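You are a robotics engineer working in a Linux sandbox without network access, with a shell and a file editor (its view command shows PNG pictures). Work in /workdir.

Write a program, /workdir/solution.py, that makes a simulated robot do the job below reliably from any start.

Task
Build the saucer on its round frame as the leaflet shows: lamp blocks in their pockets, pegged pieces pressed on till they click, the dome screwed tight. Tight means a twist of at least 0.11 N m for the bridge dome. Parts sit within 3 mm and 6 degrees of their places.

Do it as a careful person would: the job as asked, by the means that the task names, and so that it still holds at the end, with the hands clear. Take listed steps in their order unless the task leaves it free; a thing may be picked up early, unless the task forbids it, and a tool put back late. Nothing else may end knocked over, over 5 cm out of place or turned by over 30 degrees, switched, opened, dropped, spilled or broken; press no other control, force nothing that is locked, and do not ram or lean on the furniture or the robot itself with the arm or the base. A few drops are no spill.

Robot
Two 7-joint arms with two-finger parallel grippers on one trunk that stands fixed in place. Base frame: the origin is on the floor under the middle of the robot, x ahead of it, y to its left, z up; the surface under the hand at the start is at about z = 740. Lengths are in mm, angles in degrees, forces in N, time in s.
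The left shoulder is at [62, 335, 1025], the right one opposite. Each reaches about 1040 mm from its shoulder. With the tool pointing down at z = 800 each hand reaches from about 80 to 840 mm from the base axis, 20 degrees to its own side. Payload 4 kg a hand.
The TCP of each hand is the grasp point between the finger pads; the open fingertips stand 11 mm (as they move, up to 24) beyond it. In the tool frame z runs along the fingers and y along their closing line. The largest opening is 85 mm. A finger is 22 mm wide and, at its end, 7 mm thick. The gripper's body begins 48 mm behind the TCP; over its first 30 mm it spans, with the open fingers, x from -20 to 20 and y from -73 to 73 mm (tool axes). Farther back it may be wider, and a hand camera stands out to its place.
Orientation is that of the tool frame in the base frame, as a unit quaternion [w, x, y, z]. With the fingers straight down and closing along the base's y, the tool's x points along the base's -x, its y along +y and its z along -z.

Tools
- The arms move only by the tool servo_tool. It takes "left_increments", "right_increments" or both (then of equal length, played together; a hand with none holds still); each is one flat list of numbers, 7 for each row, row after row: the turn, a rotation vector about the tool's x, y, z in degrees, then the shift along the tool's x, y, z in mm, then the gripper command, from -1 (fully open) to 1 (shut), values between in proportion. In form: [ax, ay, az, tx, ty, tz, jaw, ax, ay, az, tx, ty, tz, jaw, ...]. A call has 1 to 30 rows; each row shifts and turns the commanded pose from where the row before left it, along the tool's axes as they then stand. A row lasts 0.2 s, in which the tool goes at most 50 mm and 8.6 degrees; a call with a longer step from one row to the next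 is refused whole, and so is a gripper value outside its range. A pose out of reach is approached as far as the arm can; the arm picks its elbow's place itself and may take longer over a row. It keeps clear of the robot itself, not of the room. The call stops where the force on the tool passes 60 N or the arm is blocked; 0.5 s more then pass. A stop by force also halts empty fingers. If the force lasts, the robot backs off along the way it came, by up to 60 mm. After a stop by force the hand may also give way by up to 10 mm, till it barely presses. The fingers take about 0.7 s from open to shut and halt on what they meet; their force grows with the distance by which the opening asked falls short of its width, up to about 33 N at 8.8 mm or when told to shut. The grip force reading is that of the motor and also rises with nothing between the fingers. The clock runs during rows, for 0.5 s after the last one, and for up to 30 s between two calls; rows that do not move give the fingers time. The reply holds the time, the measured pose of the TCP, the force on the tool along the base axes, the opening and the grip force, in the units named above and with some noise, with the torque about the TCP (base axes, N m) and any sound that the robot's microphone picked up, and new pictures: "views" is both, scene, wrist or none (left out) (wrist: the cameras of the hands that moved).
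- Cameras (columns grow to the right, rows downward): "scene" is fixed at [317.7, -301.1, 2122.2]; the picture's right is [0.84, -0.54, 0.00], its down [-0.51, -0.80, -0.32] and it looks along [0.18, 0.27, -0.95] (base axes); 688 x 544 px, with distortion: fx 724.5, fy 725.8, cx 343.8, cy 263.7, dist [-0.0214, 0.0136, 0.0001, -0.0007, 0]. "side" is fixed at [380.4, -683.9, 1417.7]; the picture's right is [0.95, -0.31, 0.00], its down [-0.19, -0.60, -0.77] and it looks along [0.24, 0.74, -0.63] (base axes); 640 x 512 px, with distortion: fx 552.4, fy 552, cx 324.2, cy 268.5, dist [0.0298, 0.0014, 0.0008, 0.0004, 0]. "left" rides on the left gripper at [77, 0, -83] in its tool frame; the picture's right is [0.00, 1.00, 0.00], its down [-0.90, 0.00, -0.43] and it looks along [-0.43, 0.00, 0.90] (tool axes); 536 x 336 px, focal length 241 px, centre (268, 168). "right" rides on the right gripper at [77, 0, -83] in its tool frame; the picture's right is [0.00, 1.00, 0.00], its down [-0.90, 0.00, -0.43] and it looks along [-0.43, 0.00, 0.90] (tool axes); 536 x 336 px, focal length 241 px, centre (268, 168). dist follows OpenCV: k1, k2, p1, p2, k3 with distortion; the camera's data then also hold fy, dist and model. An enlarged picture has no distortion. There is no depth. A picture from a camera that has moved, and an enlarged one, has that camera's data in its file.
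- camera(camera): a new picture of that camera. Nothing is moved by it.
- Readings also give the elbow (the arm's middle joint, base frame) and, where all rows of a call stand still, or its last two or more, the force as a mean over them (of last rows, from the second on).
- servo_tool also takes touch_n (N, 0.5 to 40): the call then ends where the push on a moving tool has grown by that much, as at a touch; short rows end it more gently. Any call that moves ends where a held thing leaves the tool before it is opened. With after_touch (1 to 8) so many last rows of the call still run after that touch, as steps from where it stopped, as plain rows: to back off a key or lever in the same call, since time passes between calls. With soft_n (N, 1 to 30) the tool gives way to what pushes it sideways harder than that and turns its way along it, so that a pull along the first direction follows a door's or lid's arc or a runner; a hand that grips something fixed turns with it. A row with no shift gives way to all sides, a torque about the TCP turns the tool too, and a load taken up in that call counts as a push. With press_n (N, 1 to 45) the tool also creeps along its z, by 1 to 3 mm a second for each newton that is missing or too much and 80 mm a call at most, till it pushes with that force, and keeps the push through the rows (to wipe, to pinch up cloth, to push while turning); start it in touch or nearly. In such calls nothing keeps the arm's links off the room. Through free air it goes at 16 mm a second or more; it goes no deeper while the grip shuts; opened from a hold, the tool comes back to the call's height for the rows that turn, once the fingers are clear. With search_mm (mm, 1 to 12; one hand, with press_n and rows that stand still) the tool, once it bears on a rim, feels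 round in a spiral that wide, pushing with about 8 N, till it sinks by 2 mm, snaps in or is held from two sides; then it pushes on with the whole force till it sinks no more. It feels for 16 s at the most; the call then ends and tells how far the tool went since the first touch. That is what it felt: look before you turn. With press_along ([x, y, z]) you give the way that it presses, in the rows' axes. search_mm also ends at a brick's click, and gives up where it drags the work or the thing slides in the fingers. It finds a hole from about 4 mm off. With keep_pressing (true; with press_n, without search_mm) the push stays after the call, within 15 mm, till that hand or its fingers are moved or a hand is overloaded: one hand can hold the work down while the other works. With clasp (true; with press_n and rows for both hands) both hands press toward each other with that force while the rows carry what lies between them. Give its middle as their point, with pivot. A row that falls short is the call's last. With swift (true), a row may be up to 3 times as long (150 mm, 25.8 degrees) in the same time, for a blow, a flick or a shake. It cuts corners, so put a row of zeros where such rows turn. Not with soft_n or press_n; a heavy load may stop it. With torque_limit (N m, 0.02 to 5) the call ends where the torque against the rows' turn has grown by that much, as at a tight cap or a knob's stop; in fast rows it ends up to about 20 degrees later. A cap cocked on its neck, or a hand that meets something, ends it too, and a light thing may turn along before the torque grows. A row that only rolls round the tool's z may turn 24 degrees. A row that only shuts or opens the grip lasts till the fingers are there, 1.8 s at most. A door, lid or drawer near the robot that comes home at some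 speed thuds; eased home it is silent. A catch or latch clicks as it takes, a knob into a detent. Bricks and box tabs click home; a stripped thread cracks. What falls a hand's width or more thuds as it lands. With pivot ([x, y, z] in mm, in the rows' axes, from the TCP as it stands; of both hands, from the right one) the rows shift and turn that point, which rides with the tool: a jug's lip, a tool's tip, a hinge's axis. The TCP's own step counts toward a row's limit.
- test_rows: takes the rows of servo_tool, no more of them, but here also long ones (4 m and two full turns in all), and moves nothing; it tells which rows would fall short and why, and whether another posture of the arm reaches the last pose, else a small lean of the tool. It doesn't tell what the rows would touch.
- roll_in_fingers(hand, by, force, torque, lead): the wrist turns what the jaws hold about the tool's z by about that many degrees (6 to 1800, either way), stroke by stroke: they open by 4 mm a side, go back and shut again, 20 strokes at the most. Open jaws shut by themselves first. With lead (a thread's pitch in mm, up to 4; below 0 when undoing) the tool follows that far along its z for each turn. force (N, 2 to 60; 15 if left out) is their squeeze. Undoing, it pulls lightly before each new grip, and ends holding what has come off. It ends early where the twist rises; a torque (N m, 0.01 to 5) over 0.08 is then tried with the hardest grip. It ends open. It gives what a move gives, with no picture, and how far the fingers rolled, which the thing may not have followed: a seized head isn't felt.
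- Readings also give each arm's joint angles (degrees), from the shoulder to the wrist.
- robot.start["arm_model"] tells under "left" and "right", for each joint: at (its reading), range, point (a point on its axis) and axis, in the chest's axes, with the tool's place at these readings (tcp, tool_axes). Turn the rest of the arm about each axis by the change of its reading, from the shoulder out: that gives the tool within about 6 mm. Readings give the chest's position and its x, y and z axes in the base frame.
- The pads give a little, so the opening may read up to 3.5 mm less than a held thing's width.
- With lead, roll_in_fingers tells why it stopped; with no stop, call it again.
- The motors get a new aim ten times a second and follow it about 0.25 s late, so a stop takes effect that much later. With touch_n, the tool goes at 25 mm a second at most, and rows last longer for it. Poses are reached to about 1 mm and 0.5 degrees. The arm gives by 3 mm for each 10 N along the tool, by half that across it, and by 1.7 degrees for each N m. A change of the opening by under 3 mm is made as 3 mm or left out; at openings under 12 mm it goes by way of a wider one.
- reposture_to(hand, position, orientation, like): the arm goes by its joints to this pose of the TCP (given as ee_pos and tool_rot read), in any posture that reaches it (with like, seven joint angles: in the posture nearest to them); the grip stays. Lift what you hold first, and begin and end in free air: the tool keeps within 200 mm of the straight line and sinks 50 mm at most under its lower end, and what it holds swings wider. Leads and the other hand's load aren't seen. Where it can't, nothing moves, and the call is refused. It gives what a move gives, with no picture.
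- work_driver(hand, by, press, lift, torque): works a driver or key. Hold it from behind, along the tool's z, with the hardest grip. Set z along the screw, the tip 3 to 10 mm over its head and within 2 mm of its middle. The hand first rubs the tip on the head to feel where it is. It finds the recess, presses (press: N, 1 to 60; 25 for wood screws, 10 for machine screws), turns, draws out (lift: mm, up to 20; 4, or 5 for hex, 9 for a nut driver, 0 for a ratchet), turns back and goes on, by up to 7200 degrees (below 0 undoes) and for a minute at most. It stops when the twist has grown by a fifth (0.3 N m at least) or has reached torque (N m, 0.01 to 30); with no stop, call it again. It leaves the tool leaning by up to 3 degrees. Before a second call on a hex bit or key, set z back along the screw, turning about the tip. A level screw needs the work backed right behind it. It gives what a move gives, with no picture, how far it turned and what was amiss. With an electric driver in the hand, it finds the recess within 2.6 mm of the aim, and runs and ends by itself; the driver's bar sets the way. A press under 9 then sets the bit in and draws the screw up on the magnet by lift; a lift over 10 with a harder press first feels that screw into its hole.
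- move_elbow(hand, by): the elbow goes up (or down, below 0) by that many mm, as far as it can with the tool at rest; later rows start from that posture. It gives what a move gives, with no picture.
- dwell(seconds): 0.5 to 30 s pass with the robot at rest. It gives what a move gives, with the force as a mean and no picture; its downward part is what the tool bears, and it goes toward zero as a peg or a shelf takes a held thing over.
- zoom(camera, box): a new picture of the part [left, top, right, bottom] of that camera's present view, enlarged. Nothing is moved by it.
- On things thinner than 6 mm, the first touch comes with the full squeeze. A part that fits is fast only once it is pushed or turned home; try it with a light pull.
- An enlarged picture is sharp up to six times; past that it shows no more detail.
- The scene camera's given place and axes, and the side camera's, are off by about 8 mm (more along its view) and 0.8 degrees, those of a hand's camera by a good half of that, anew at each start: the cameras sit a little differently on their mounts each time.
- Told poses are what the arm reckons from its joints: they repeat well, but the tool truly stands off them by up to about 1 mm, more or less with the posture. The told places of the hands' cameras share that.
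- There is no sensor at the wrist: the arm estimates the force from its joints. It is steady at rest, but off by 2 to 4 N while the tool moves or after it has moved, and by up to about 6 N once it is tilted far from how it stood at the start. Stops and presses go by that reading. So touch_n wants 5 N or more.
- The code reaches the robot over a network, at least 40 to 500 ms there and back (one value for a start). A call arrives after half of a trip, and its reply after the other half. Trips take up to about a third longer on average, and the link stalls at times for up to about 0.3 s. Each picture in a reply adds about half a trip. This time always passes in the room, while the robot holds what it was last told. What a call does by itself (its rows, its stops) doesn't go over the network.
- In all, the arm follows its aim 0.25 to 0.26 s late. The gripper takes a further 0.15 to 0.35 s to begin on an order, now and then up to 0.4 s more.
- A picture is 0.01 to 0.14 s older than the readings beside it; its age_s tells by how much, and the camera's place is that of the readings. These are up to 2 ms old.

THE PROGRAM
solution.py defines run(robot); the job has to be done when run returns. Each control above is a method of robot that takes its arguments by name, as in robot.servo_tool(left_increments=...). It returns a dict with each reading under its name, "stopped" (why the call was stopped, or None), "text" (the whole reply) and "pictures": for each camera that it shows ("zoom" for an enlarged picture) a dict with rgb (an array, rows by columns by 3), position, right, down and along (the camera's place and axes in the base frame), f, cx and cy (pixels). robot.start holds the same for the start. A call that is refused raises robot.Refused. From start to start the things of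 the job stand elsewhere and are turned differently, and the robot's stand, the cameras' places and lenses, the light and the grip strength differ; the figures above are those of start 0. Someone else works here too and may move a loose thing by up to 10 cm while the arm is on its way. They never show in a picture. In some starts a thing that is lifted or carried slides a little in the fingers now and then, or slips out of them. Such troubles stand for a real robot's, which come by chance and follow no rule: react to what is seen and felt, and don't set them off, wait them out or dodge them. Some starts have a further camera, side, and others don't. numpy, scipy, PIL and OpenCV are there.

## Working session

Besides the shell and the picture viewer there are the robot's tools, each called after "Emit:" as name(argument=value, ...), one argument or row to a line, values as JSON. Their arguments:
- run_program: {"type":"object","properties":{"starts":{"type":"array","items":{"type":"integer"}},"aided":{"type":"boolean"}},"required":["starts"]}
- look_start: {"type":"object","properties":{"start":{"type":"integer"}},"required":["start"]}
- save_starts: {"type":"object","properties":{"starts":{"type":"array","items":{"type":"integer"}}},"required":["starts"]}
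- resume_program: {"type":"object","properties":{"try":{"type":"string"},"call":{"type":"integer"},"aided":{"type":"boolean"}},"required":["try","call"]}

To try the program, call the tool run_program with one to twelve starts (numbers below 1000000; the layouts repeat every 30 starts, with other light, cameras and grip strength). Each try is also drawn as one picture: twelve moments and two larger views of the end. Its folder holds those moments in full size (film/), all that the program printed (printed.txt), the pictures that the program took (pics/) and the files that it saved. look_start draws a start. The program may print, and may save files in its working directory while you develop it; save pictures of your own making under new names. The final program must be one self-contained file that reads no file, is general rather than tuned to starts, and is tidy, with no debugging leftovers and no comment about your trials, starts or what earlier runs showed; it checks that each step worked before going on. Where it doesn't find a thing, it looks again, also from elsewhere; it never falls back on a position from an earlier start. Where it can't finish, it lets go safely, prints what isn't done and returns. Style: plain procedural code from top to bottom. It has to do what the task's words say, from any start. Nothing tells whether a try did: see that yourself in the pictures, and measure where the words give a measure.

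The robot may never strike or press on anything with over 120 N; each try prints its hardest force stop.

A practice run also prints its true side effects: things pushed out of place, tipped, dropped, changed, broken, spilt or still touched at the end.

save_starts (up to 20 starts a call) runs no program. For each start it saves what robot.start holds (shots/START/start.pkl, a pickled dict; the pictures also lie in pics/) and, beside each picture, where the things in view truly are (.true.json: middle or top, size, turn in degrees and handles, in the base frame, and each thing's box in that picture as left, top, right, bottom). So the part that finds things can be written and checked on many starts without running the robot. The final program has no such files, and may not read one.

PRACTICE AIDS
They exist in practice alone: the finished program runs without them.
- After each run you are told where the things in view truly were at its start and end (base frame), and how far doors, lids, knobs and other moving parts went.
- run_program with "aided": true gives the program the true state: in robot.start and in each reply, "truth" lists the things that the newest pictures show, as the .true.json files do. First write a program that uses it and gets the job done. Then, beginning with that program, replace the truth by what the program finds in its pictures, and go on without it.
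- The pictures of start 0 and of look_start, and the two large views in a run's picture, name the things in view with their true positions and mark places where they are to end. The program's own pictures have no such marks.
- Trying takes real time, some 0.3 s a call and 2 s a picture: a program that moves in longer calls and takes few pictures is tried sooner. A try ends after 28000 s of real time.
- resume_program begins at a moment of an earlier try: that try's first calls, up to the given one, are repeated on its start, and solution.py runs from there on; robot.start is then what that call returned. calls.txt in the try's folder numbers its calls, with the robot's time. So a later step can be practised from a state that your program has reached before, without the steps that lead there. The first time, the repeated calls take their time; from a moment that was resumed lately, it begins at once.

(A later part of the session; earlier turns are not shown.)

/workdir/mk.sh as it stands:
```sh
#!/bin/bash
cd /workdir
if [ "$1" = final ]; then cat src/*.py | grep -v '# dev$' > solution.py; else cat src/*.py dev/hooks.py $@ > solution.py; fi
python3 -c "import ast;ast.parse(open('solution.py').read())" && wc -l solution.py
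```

```bash
cd /workdir && cat src/75_plan.py src/80_handle.py | grep -v '# dev$'
```

```text
# ---------------------------------------------------------------- planning a grip

def kind(name):
    return name.split()[-1]


def grips_about(axes, width, leans, offsets, depths, cost):
    """Grips in a thing's own frame that close along the y of the given axes.

    The fingers come down their z, tipped by each lean and set off sideways by each offset, and end by
    each depth beyond their origin.  The cost is a function of these three.
    """
    hand = DOWN @ shift(0, 0, -fingertip(width))
    return [{"pose": axes @ turn([0, lean, 0]) @ shift(offset, 0, -depth) @ yaw(flip) @ hand,
             "width": width, "cost": cost(lean, offset, depth)}
            for lean in leans for offset in offsets for depth in depths for flip in (0, 180)]


def seating_grips(name):
    """The grips with which a thing can be put in its place."""
    round_about = range(0, 180, 15)
    places = {  # the lowest place for the fingertips, the closing line, the width, the cost
        "lamp": [((x, 0, 6), 90, 9, abs(x)) for x in (0, -6, 6)],
        "board": [((0, 0, 12), 90, 16, 0)],
        "panel": [(polar(94.1, a, 2), a, 45.8, abs(a) / 2) for a in (0, -7, 7, -14, 14)],
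        "hull": [(polar(48.4, a, 16.5), a, 45.2, abs(a) / 3) for a in (0, -12, 12, -24, 24)],
        "wedge": [((86, 0, 26), 90, 26, 0)],
        "tower": [((0, 0, 29.3), a, 54, 0) for a in round_about],
        "dome": [((0, 0, 2.5), a, 32, 0) for a in round_about],
        "beacon": [((0, 0, 3), a, 13.6, 0) for a in round_about]}[kind(name)]
    most = {"dome": 0, "tower": 10, "lamp": 30, "wedge": 25}.get(name, 20)
    grips = []
    for point, closing, width, cost in places:
        for lean in range(-most, most + 1, 5):
            raised = (3 if name in ROUND else 9) * abs(np.sin(np.radians(lean)))
            grips += grips_about(shift(point + raised * UP) @ yaw(closing - 90), width, [lean], [0], [0],
                                 lambda *_: cost + abs(lean))
    return grips


@functools.cache
def holding_grips(name):
    """Further grips, which do for turning a thing over or bringing it nearer."""
    flat, ends, shallow = turn([90, 0, 0]), yaw(90), (3, 1.5, 0, -1.5)
    places = {  # the middle of what is gripped with its closing line as y, the width, the depths, half the faces there
        "lamp": [(shift(0, 0, 6) @ axes, width, shallow, face)
                 for axes, width, face in ((np.eye(4), 9, (12, 6)), (ends, 24, (4.5, 6)), (flat, 12.4, (12, 4.5)))],
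        "beacon": [(shift(0, 0, 6.2) @ yaw(a), 13.6, shallow, (2.5, 6)) for a in range(0, 180, 30)]
        + [(shift(0, 0, 6.2) @ flat, 12.5, shallow, (5, 5))],
        "dome": [(shift(0, 0, 4.6) @ yaw(a), 32, shallow, (3.5, 4.6)) for a in range(0, 180, 30)],
        "tower": [(shift(0, 0, 18) @ yaw(a), 54, (4, -4), None) for a in range(0, 180, 30)],
        "board": [(shift(0, 0, 9) @ yaw(a), 46, (5, 2), None) for a in range(0, 180, 30)],
        "panel": [(yaw(a) @ shift(94.1, 0, 5) @ ends, 45.8, (2, 0, -2), None) for a in (0, -10, 10, -18, 18)]
        + [(yaw(a) @ shift(r, 0, high / 2) @ flat, high, (3,), None)
           for a in (0, -20, 20) for r, high in ((80, 14.6), (108, 11))],
        "hull": [(yaw(a) @ shift(48.4, 0, 13) @ ends, 45.2, (4, -2), None) for a in (0, -20, 20, -40, 40)]
        + [(yaw(a) @ shift(r, 0, high / 2) @ flat, high, (3,), None)
           for a in (0, -40, 40) for r, high in ((36, 28), (62, 25.5))],
        "wedge": [(shift(50, 0, 14), 25, (6, 2, -2), None), (shift(52, 0, 13.8) @ flat, 27.5, (6, 3, 0), None)]}
    grips = []
    for axes, width, depths, face in places[kind(name)]:
        most = int(max(face) + 9) // 3 * 3 if face else 0

        def cost(lean, offset, depth):
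            return max(12, width - 44) + abs(wrap(lean, 90)) / 2 + abs(offset) + 3 * (depths[0] - depth)

        some = grips_about(axes, width, range(0, 360, 10), range(-most, most + 1, 3), depths, cost)
        grips += [grip for grip in some if not face or pad_area(grip, axes, face) > 18]
    return grips


def pad_area(grip, axes, face):
    """How many square millimetres of a face lie under a finger's pad."""
    x, z = np.meshgrid(*(np.arange(0.5 - half, half) for half in face))
    points = apply(inv(grip["pose"]) @ axes, np.stack([x, 0 * x, z], -1))
    return ((np.abs(points[..., 0]) < 11) & (points[..., 2] < fingertip(grip["width"]))).sum()


def clearance(T, opening, points):
    """The least distance of the hand from some points, up to 20."""
    local = apply(inv(T), points)
    local = local[(np.abs(local[:, :2]) < [125, 100]).all(1) & (local[:, 2] < 45)]
    least = 20.0
    for low, high in gripper_boxes(opening):
        outside = np.maximum(np.maximum(low - local, local - high), 0)
        least = min(least, np.sqrt((outside ** 2).sum(1).min(initial=400)))
    return least


def headroom(T, opening):
    """The height of the hand over the mat or the table, with some to spare for all but the fingertips."""
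    boxes = gripper_boxes(opening)
    corners = np.stack([boxes[:, corner, [0, 1, 2]] for corner in np.ndindex(2, 2, 2)], 1).reshape(-1, 3)
    corners = corners @ np.swapaxes(T[..., :3, :3], -1, -2) + T[..., None, :3, 3]
    return (corners[..., 2] - support(corners) - 5 * (np.arange(corners.shape[-2]) >= 16)).min(-1)


def can_reach(hand, T):
    return within_reach(hand, T, 6) & within_reach(hand, shift(0, 0, 50) @ T) & (T[..., 2, 2] < -0.4)


def arm_line(hand, q):
    """Points along the middle of an arm, from its foot to its hand."""
    T, points, _ = forward(hand, q)
    corners = np.array([points[1] * [1, 1, 0] + S["table"] * UP, *points[[1, 3, 5]], apply(T, [0, 0, -50])])
    return np.concatenate([np.linspace(a, b, 8) for a, b in zip(corners, corners[1:])])


def near_one(T, poses, most_mm, most_degrees):
    return any(mm < most_mm and degrees < most_degrees for mm, degrees in (distance(T, other) for other in poses))


def comfortable(hand, T, wall=80):
    """Whether the arm can hold the tool at T with its joints clear of their ends, off the wall and the parked arm."""
    q = posture(hand, T)
    if q is None or joint_room(hand, q) < 6 or near_one(T, S["missed"][hand], 65, 12):
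        return False
    points = np.concatenate([arm_line(hand, q)[16:], apply(T, [[60, 0, -130]])])
    return (off_wall(points) > wall
            and np.linalg.norm(points[:, None] - S["parked"][other_hand(hand)], axis=2).min() > 175)


def effort(hand, T):
    """A cost for a tool pose.  It is low near the shoulder, upright and with the camera turned away from the robot."""
    far = np.linalg.norm(T[..., :3, 3] - S["arms"][hand]["shoulder"], axis=-1)
    return far / 100 + (T[..., 0, 0] < 0) + np.degrees(np.arccos(np.clip(-T[..., 2, 2], -1, 1))) / 5


def opening_for(thing, grip, points):
    """The opening with which the fingers can come down around a thing, or None."""
    T, width = thing["pose"] @ grip["pose"], grip["width"]
    for spare in (16, 9, 6):
        opening = min(width + spare, 85)
        if min(headroom(T, opening), headroom(T, width)) > 1.2:
            if clearance(grip["pose"], opening, solid_of(thing)["points"]) > 1.5:
                if min(clearance(T, opening, points), clearance(T, width, points)) > spare / 6:
                    return opening
    return None


def pick_options(thing, grips, goals=None):
    """The grips and hands that reach a thing and one of its goals, the cheapest first."""
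    picks = thing["pose"] @ np.array([grip["pose"] for grip in grips])
    widths = np.array([grip["width"] for grip in grips])
    clear, options = picks[:, 2, 2] < -0.4, []
    for width in np.unique(widths):
        clear[clear & (widths == width)] = headroom(picks[clear & (widths == width)], width + 6) > 0.8
    for hand in HANDS:
        for number in np.nonzero(clear & can_reach(hand, picks))[0]:
            grip, puts = grips[number], [0.0] if goals is None else put_costs(hand, grips[number], goals)
            cost = grip["cost"] + effort(hand, picks[number]) + np.min(puts, initial=np.inf)
            options.append((cost, {**grip, "hand": hand}))
    return [way for cost, way in sorted(options, key=lambda option: option[0]) if cost < np.inf]


def can_pick(thing, way, points):
    T = thing["pose"] @ way["pose"]
    if near_one(T, S["bad_grips"], 2.5, 8):
        return False
    way["opening"] = opening_for(thing, way, points)
    return way["opening"] is not None and comfortable(way["hand"], T)


def put_costs(hand, grip, goals):
    poses, costs = goals
    puts = poses @ grip["pose"]
    able = can_reach(hand, puts)
    able[able] = headroom(puts[able], grip["width"]) > 1.2
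    return np.where(able, costs + effort(hand, puts), np.inf)


def can_put(way, goals, points, margin):
    """Gives a way the cheapest of the goals at which the hand has room to open.  Tells whether there is one."""
    costs = put_costs(way["hand"], way, goals)
    for number in np.argsort(costs)[:min(np.isfinite(costs).sum(), 16)]:
        put = goals[0][number] @ way["pose"]
        if clearance(put, way["width"] + 6, points) > margin and comfortable(way["hand"], put):
            way["goal"] = goals[0][number]
            return True
    return False


def direct_way(thing, grips, goals, margin):
    """A list with the cheapest way in which one hand takes a thing to one of some goals, if there is any."""
    points = obstacles(thing)
    for way in pick_options(thing, grips, goals):
        if can_pick(thing, way, points) and can_put(way, goals, points, margin):
            return [way]
    return []


def seat_goals(step):
    """The poses that count as a thing's place, with their costs."""
    spins = range(0, 360, 30) if step["name"] in ROUND else (0, 180) if step["name"] == "lamp" else (0,)
    return np.array([S["frame"] @ step["seat"] @ yaw(spin) for spin in spins]), np.zeros(len(spins))


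def free_spots(thing):
    """A few roomy places on the mat that both hands reach well, each with a cost."""
    size, half = solid_of(thing)["size"], S["mat"]["half"]
    grid = apply(S["mat"]["pose"], level_grid(size + 12 - half, half - size - 12, 10, 0.0).reshape(-1, 3))
    taken = np.concatenate(loose_points(thing) + [apply(S["frame"], S["solids"]["frame"]["points"])])
    room = cKDTree(taken[:, :2]).query(grid[:, :2])[0] - size
    far = np.max([np.hypot(*(grid - S["arms"][hand]["shoulder"])[:, :2].T) for hand in HANDS], 0)
    costs = np.maximum(35 - room, 0) + np.maximum(far - 620, 0) / 5 + np.linalg.norm(grid - middle(thing), axis=1) / 50
    costs += 10 * ~on_mat(grid, -size - 30) + np.where(room < 8, np.inf, 0)
    spots = []
    while len(spots) < 4 and np.isfinite(costs).any():
        spots.append((grid[np.argmin(costs)], costs.min()))
        costs[np.linalg.norm(grid - spots[-1][0], axis=1) < 50] = np.inf
    return spots


def rests(name):
    """The ways to set a thing down, with their costs: first upright, then those that are a step towards it.

    A small thing may be let go at a lean from which it settles by itself.
    """
    if name not in ("lamp", "beacon"):
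        leans = (10, -10, 20, -20) if name in ("dome", "board") else (8, -8)
        return [[(np.eye(4), 0)], [(turn(axis * lean), abs(lean)) for axis in np.eye(3)[:2] for lean in leans]]
    axes = np.eye(3)[:2] if name == "lamp" else np.eye(3)[1:2]
    upright = [(turn(axis * lean), abs(lean) / 2) for axis in axes for lean in (0, -10, 10, -20, 20, -25, 25)]
    sideways = [(turn(axes[0] * side * (90 + lean)), lean / 2) for side in (1, -1) for lean in (0, 10, 20, 30)]
    return [upright, sideways, [(turn([180, 0, 0]), 0)]]


def spot_goals(thing, lies):
    """Poses at which a thing may be set down on the mat, with their costs."""
    solid, poses, costs = solid_of(thing), [], []
    for spot, spot_cost in free_spots(thing):
        for lie, cost in lies:
            pose = lie @ shift(-solid["centre"])
            pose = shift(0, 0, -apply(pose, solid["points"])[:, 2].min()) @ pose
            poses += [shift(spot) @ yaw(spin) @ pose for spin in range(0, 360, 30)]
            costs += [spot_cost + cost] * 12
    return np.reshape(poses, (-1, 4, 4)), np.array(costs)


def meeting_pose(thing, give, take):
    """A pose in the air at which one hand can pass a thing to the other, or None.

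    It lies over the place where the thing is to be set down, or else nearer to the robot's middle.
    """
    side, centre, points = 1 if take["hand"] == "left" else -1, solid_of(thing)["centre"], obstacles(thing)
    x, y, _ = apply(take["goal"], centre)
    for place in ((max(x, 420), y, 170), (max(x, 420), y / 3, 190), (500, -30, 190), (580, -80, 190)):
        options = []
        for lean, turned, spin in itertools.product((20, 35, 50, 65, 80, 90), (0, 25, 50), range(0, 360, 20)):
            pose = yaw(side * turned) @ turn([-side * lean, 0, 0]) @ yaw(spin) @ DOWN @ inv(take["pose"])
            pose = placed(pose, place + S["table"] * UP) @ shift(-centre)
            giver = pose @ give["pose"]
            if giver[2, 2] < 0.05 and side * giver[1, 2] > 0.3 and giver[0, 2] > -0.1:
                options.append((effort(give["hand"], giver) + effort(take["hand"], pose @ take["pose"]), pose))
        for _, pose in sorted(options, key=lambda option: option[0])[:30]:
            poses = [(way["hand"], pose @ way["pose"] @ shift(0, 0, back)) for way in (give, take) for back in (0, -70)]
            if all(headroom(T, 85) > 20 and clearance(T, 85, points) > 19 and comfortable(hand, T, 140)
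                   for hand, T in poses):
                return pose
    return None


def passing_ways(thing, grips, goals, margin):
    """Two ways: one hand lifts a thing that lies the wrong way up, the other takes it over and on to a goal."""
    points = obstacles(thing)
    from_above = sorted((grip for grip in grips if grip["pose"][2, 2] < -0.9), key=lambda grip: grip["cost"])[:90]
    gives = (way for way in pick_options(thing, holding_grips(thing["name"])) if can_pick(thing, way, points))
    for give in itertools.islice(gives, 60):
        giver = apply(give["pose"], np.concatenate([hand_points(give["width"]), hand_points(give["width"] + 12)]))
        takes = ({**grip, "hand": other_hand(give["hand"]), "opening": grip["width"] + 14} for grip in from_above)
        for take in itertools.islice((way for way in takes if clearance(way["pose"], way["opening"], giver) > 5), 4):
            if can_put(take, goals, points, margin):
                give["goal"] = meeting_pose(thing, give, take)
                if give["goal"] is not None:
                    return [give, take]
    return []


def detour(thing):
    """The ways that bring a thing which can't go straight to its place into a better lie, if there are any."""
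    name = thing["name"]
    grips = seating_grips(name) + holding_grips(name)
    for lies in rests(name):
        ways = direct_way(thing, grips, spot_goals(thing, lies), 3)
        if ways:
            return ways
    return passing_ways(thing, grips, spot_goals(thing, rests(name)[0]), 3)


def sliding_way(thing):
    """A hand, its pose on top of a thing that is hemmed in, and the stroke that gives the thing the most room."""
    centre, points, known = middle(thing), apply(thing["pose"], solid_of(thing)["points"]), obstacles(thing)
    top = points[np.hypot(*(points - centre)[:, :2].T) < 10, 2].max()
    others, free = cKDTree(known[:, :2]), vacant(thing)

    def room(stroke):
        return np.sqrt(others.query((points + stroke)[:, :2])[0].clip(0, 20)).mean()

    strokes = [polar(12, angle) for angle in range(0, 360, 30)]
    strokes = [stroke for stroke in strokes if room(stroke) >= room(0) and free(centre + 2 * stroke[None])[0]]
    for stroke, ahead in itertools.product(sorted(strokes, key=room, reverse=True), (0, 3, 6)):
        spot = np.array([*(centre + ahead * unit(stroke))[:2], top])
        tips = [shift(spot) @ yaw(heading(stroke) + side) @ DOWN @ shift(0, 0, -fingertip(0)) for side in (90, -90)]
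        options = [(hand, leaned_into_reach(hand, T, spot, 30)) for hand in HANDS for T in tips]
        for hand, T in sorted(options, key=lambda option: effort(*option)):
            if headroom(T, 0) > 0 and clearance(T, 0, known) > 1 and comfortable(hand, shift(stroke) @ T):
                return hand, T, stroke
    raise Failed("no way to grip it was found")


# ---------------------------------------------------------------- taking and carrying

def from_picture(view, goal):
    """The pose to aim at so that the tool gets to a goal worked out from the latest picture."""
    return S["aim"][view["hand"]] @ inv(view["tool"]) @ goal


def squeeze(hand, opening):
    S["opening"][hand] = opening
    send(hand, still(3))


def back_off(hand, opening, far=45):
    squeeze(hand, opening)
    move(hand, [S["aim"][hand] @ shift(0, 0, -far)], step=15, rest=2)


def grasp(thing, way):
    """Closes the fingers on a thing, after a last look from just before it."""
    hand, solid = way["hand"], solid_of(thing)
    before = thing["pose"] @ way["pose"] @ shift(0, 0, -45)
    if not travel(hand, before, S["table"] + 100, rest=3, opening=way["opening"]):
        raise Failed("the hand did not get there")
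    view = picture_of(hand, apply(thing["pose"], solid["points"]), 10)
    if thing is S["held"]:
        pose, met, _ = fit(solid, thing["pose"], [view], (5, 3, 2, 1, 0.5), (3, 3, 3, 2, 2, 2))
    else:
        pose, met, _ = best_fit(solid, around(thing["pose"], 2), [view], (2, 1, 0.5), (2, 2, 1.2, 0.5, 0.5, 3))
    if met < (0.45 if tilt(pose) < 45 else 0.3):
        raise Failed("it is no longer where it was")
    thing["pose"] = pose
    goal = from_picture(view, pose @ way["pose"])
    move(hand, [goal @ shift(0, 0, -32)])
    move(hand, [goal], step=10, rest=2, touch_n=7)
    blocked = S["reply"]["stopped"] and distance(tool(hand), goal)[0] > 2
    if not blocked:
        squeeze(hand, 0)
    if blocked or abs(gap(hand) - way["width"]) > 3.5:
        back_off(hand, way["opening"])
        S["bad_grips"].append(pose @ way["pose"])
        raise Failed("the fingers met something" if blocked else "the fingers missed it")
    forget(thing)
    thing.update(hand=hand, held=inv(way["pose"]), width=gap(hand))
    S["held"] = thing


def grounded(thing):
    """The pose in which a held thing would rest on what is straight under it."""
    pose = tool(thing["hand"]) @ thing["held"]
    points = apply(pose, solid_of(thing)["points"])
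    return shift(0, 0, (support(points) + over_frame(points) - points[:, 2]).max()) @ pose


def check_grip(thing):
    """A thing that has left the fingers is taken to lie under them, till it is looked for."""
    if gap(thing["hand"]) < thing["width"] - 4:
        thing.update(pose=grounded(thing), fallen=True)
        solid_of(thing).pop("templates", None)
        S["dropped"].add(thing["name"])
        S["held"] = None
        S["loose"].append(thing)
        raise Failed("it slipped out of the fingers")


def slid(name, pose, axis):
    """A pose, and others to which a thing may have slid from there: an arc along itself, the rest along an axis."""
    slides = (0, -4, 4, -8, 8)
    if kind(name) in ("panel", "hull"):
        return [pose @ yaw(np.degrees(mm / np.hypot(*S["solids"][name]["centre"][:2]))) for mm in slides]
    spun = [pose @ yaw(angle) for angle in (-7, 7, -14, 14)] if name == "board" else []
    return [shift(mm * axis) @ pose for mm in slides] + spun


def fit_held(name, held, view):
    """Fits a thing that may have slid along the pads, sunk between them or turned about the closing line."""
    T, solid = view["tool"], S["solids"][name]
    pitches = (-8, 8, -16, 16, -24, 24) if solid["size"] < 20 else (-8, 8)
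    starts = [T @ shift(0, 0, down) @ about([0, 0, 18], [0, pitch, 0]) @ pose
              for pose in slid(name, held, np.eye(3)[0])
              for down, pitch in [(0, 0), (4, 0)] + [(1.5, pitch) for pitch in pitches]]
    return best_fit(solid, starts, [view], (2.5, 1.5, 1, 0.5), (2, 1, 2, 2, 4, 2), axes=T)[:2]


def see_held(thing, points=(), margin=8):
    """Measures how a thing sits in the fingers.  Gives the picture, which also takes in some other points."""
    hand, solid = thing["hand"], solid_of(thing)
    check_grip(thing)
    points = np.concatenate([apply(tool(hand) @ thing["held"], solid["points"]), np.reshape(points, (-1, 3))])
    view = picture_of(hand, points, margin)
    pose, met = fit_held(thing["name"], thing["held"], view)
    if met < (0.5 if solid["size"] > 15 and tilt(pose) < 45 else 0.3):
        raise Failed("it can't be made out in the fingers")
    thing["held"] = inv(view["tool"]) @ pose
    return view


def pick_up(thing, way):
    thing["back"] = thing["pose"]
    use(way["hand"])
    grasp(thing, way)


def frame_height(thing, rises):
    """How high the frame stands under a gripped thing.  It is looked for at some rises over its place."""
    hand, solid = thing["hand"], S["solids"]["frame"]
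    pose = tool(hand) @ thing["held"]
    view = picture_of(hand, apply(pose, solid_of(thing)["points"]), 40)
    starts = [shift(0, 0, rise) @ S["frame"] for rise in rises]
    frame = best_fit(solid, starts, [view], (4, 3, 2, 1), (3, 3, 6, 3, 3, 1), [(solid_of(thing), pose)])[0]
    return apply(frame @ inv(S["frame"]), middle(thing))[2]


def lift(thing):
    """Raises a gripped thing, and tells whether it came.  One that takes the frame along is taken down again."""
    hand, low = thing["hand"], S["aim"][thing["hand"]]
    if on_frame(middle(thing)):
        before = frame_height(thing, [0])
        move(hand, [shift(0, 0, 12) @ low], step=3, rest=3)
        if frame_height(thing, [0, 5, 10]) > before + 1.7:
            move(hand, [low], step=3, rest=2)
            return False
    move(hand, [shift(0, 0, 30) @ low], step=15, rest=2)
    see_held(thing)
    return True


def carry(thing, goal):
    """Takes a held thing to a pose, passing over what lies between."""
    hand, load = thing["hand"], apply(thing["held"], solid_of(thing)["points"][::3])
    T = goal @ inv(thing["held"])
    hang = max(-apply(placed(A, 0), load)[:, 2].min() for A in (S["aim"][hand], T))
    arrived = travel(hand, T, S["table"] + MAT + 30 + hang, load, step=30, rest=3)
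    check_grip(thing)
    if not arrived:
        raise Failed("the hand did not get there")


def unload(hand):
    """Takes back the push that the arm has stored up."""
    for _ in range(4):
        load = force(hand) * (np.abs(force(hand)) > 5)
        if not load.any():
            break
        send(hand, [np.r_[0, 0, 0, load * [0.1, 0.1, 0.15] @ tool(hand)[:3, :3]]] * 2 + still(1))
    S["aim"][hand] = tool(hand)


def release(thing):
    """Opens the fingers a little and draws them back.  The thing counts as loose where it then lies."""
    hand = thing["hand"]
    thing["pose"] = tool(hand) @ thing["held"]
    S["held"] = None
    S["loose"].append(thing)
    back_off(hand, max(gap(hand), thing["width"] + 7))


def lower(thing, goal):
    """Lowers a held thing till it touches, and lets it go."""
    hand = thing["hand"]
    T = goal @ inv(thing["held"])
    T = shift(0, 0, max(1 - headroom(T, gap(hand)), -0.5)) @ T
    move(hand, [S["aim"][hand] @ inv(tool(hand)) @ T], step=3, rest=2, touch_n=6)
    release(thing)


def pass_over(thing, give, take):
    """Holds a thing out to the other hand, which takes it.  The hand that is then empty goes out of the way."""
    carry(thing, give["goal"])
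    raise_elbow(give["hand"])
    thing["pose"] = see_held(thing)["tool"] @ thing["held"]
    S["busy"].add(take["hand"])
    try:
        travel(take["hand"], thing["pose"] @ take["pose"] @ shift(0, 0, -90), S["table"] + 200, opening=take["opening"])
        grasp(thing, take)
    finally:
        empty = take if thing["hand"] == give["hand"] else give
        back_off(empty["hand"], empty["width"] + 12, far=80)
        park(empty["hand"])
    see_held(thing)


def bring(thing, ways, rise):
    """Takes a lifted thing over the goal of the last way, from hand to hand if there are two."""
    if len(ways) > 1:
        pass_over(thing, *ways)
    carry(thing, shift(0, 0, rise) @ ways[-1]["goal"])


def slide(thing):
    """Draws a thing a little way along under the shut fingers."""
    hand, T, stroke = sliding_way(thing)
    use(hand)
    travel(hand, shift(0, 0, 15) @ T, S["table"] + 100, rest=3, opening=0)
    move(hand, [shift(0, 0, -4) @ T], step=2, rest=1, touch_n=5)
    move(hand, [shift(stroke) @ S["aim"][hand]], step=2, rest=1, press_n=6, press_along=(-T[2, :3]).tolist())
    move(hand, [shift(0, 0, 40) @ tool(hand)], step=10, rest=1)
    thing["pose"] = shift(stroke) @ thing["pose"]


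def rearrange(thing, ways):
    """Sets a thing down anew."""
    pick_up(thing, ways[0])
    if not lift(thing):
        release(thing)
        raise Failed("it is stuck")
    bring(thing, ways, 15)
    see_held(thing)
    lower(thing, ways[-1]["goal"])


def set_aside(thing):
    """Sets a held thing down on a free spot, or where it came from, or else as it hangs under the upright hand."""
    check_grip(thing)
    way = {"hand": thing["hand"], "pose": inv(thing["held"]), "width": thing["width"]}
    back, hanging = (thing["back"][None], np.zeros(1)), spot_goals(thing, [(placed(DOWN @ thing["held"], 0), 0)])
    choices = [(spot_goals(thing, lies), 3) for lies in rests(thing["name"])] + [(back, 0.3), (hanging, 1)]
    if not any(can_put(way, goals, obstacles(), margin) for goals, margin in choices):
        raise Failed("there is no room to set it down")
    use(way["hand"])
    carry(thing, shift(0, 0, 15) @ way["goal"])
    lower(thing, way["goal"])


def let_go():
    """After a trouble: what is still in the hand is set aside, or at worst set straight down."""
    for _ in range(4):
        if S["held"]:
            attempt(set_aside, S["held"])
    if S["held"]:
        attempt(lower, S["held"], grounded(S["held"]))
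```

```bash
cd /workdir && ./mk.sh final && md5sum solution.py && cp solution.py dev/solution_final_041.py && grep -nE 'open\(|pickle|# dev|truth|note\(|keep\(|sleep' solution.py
```

```text
2521 solution.py
248f2242acc365b70b9166fc38c9bb1f  solution.py
```

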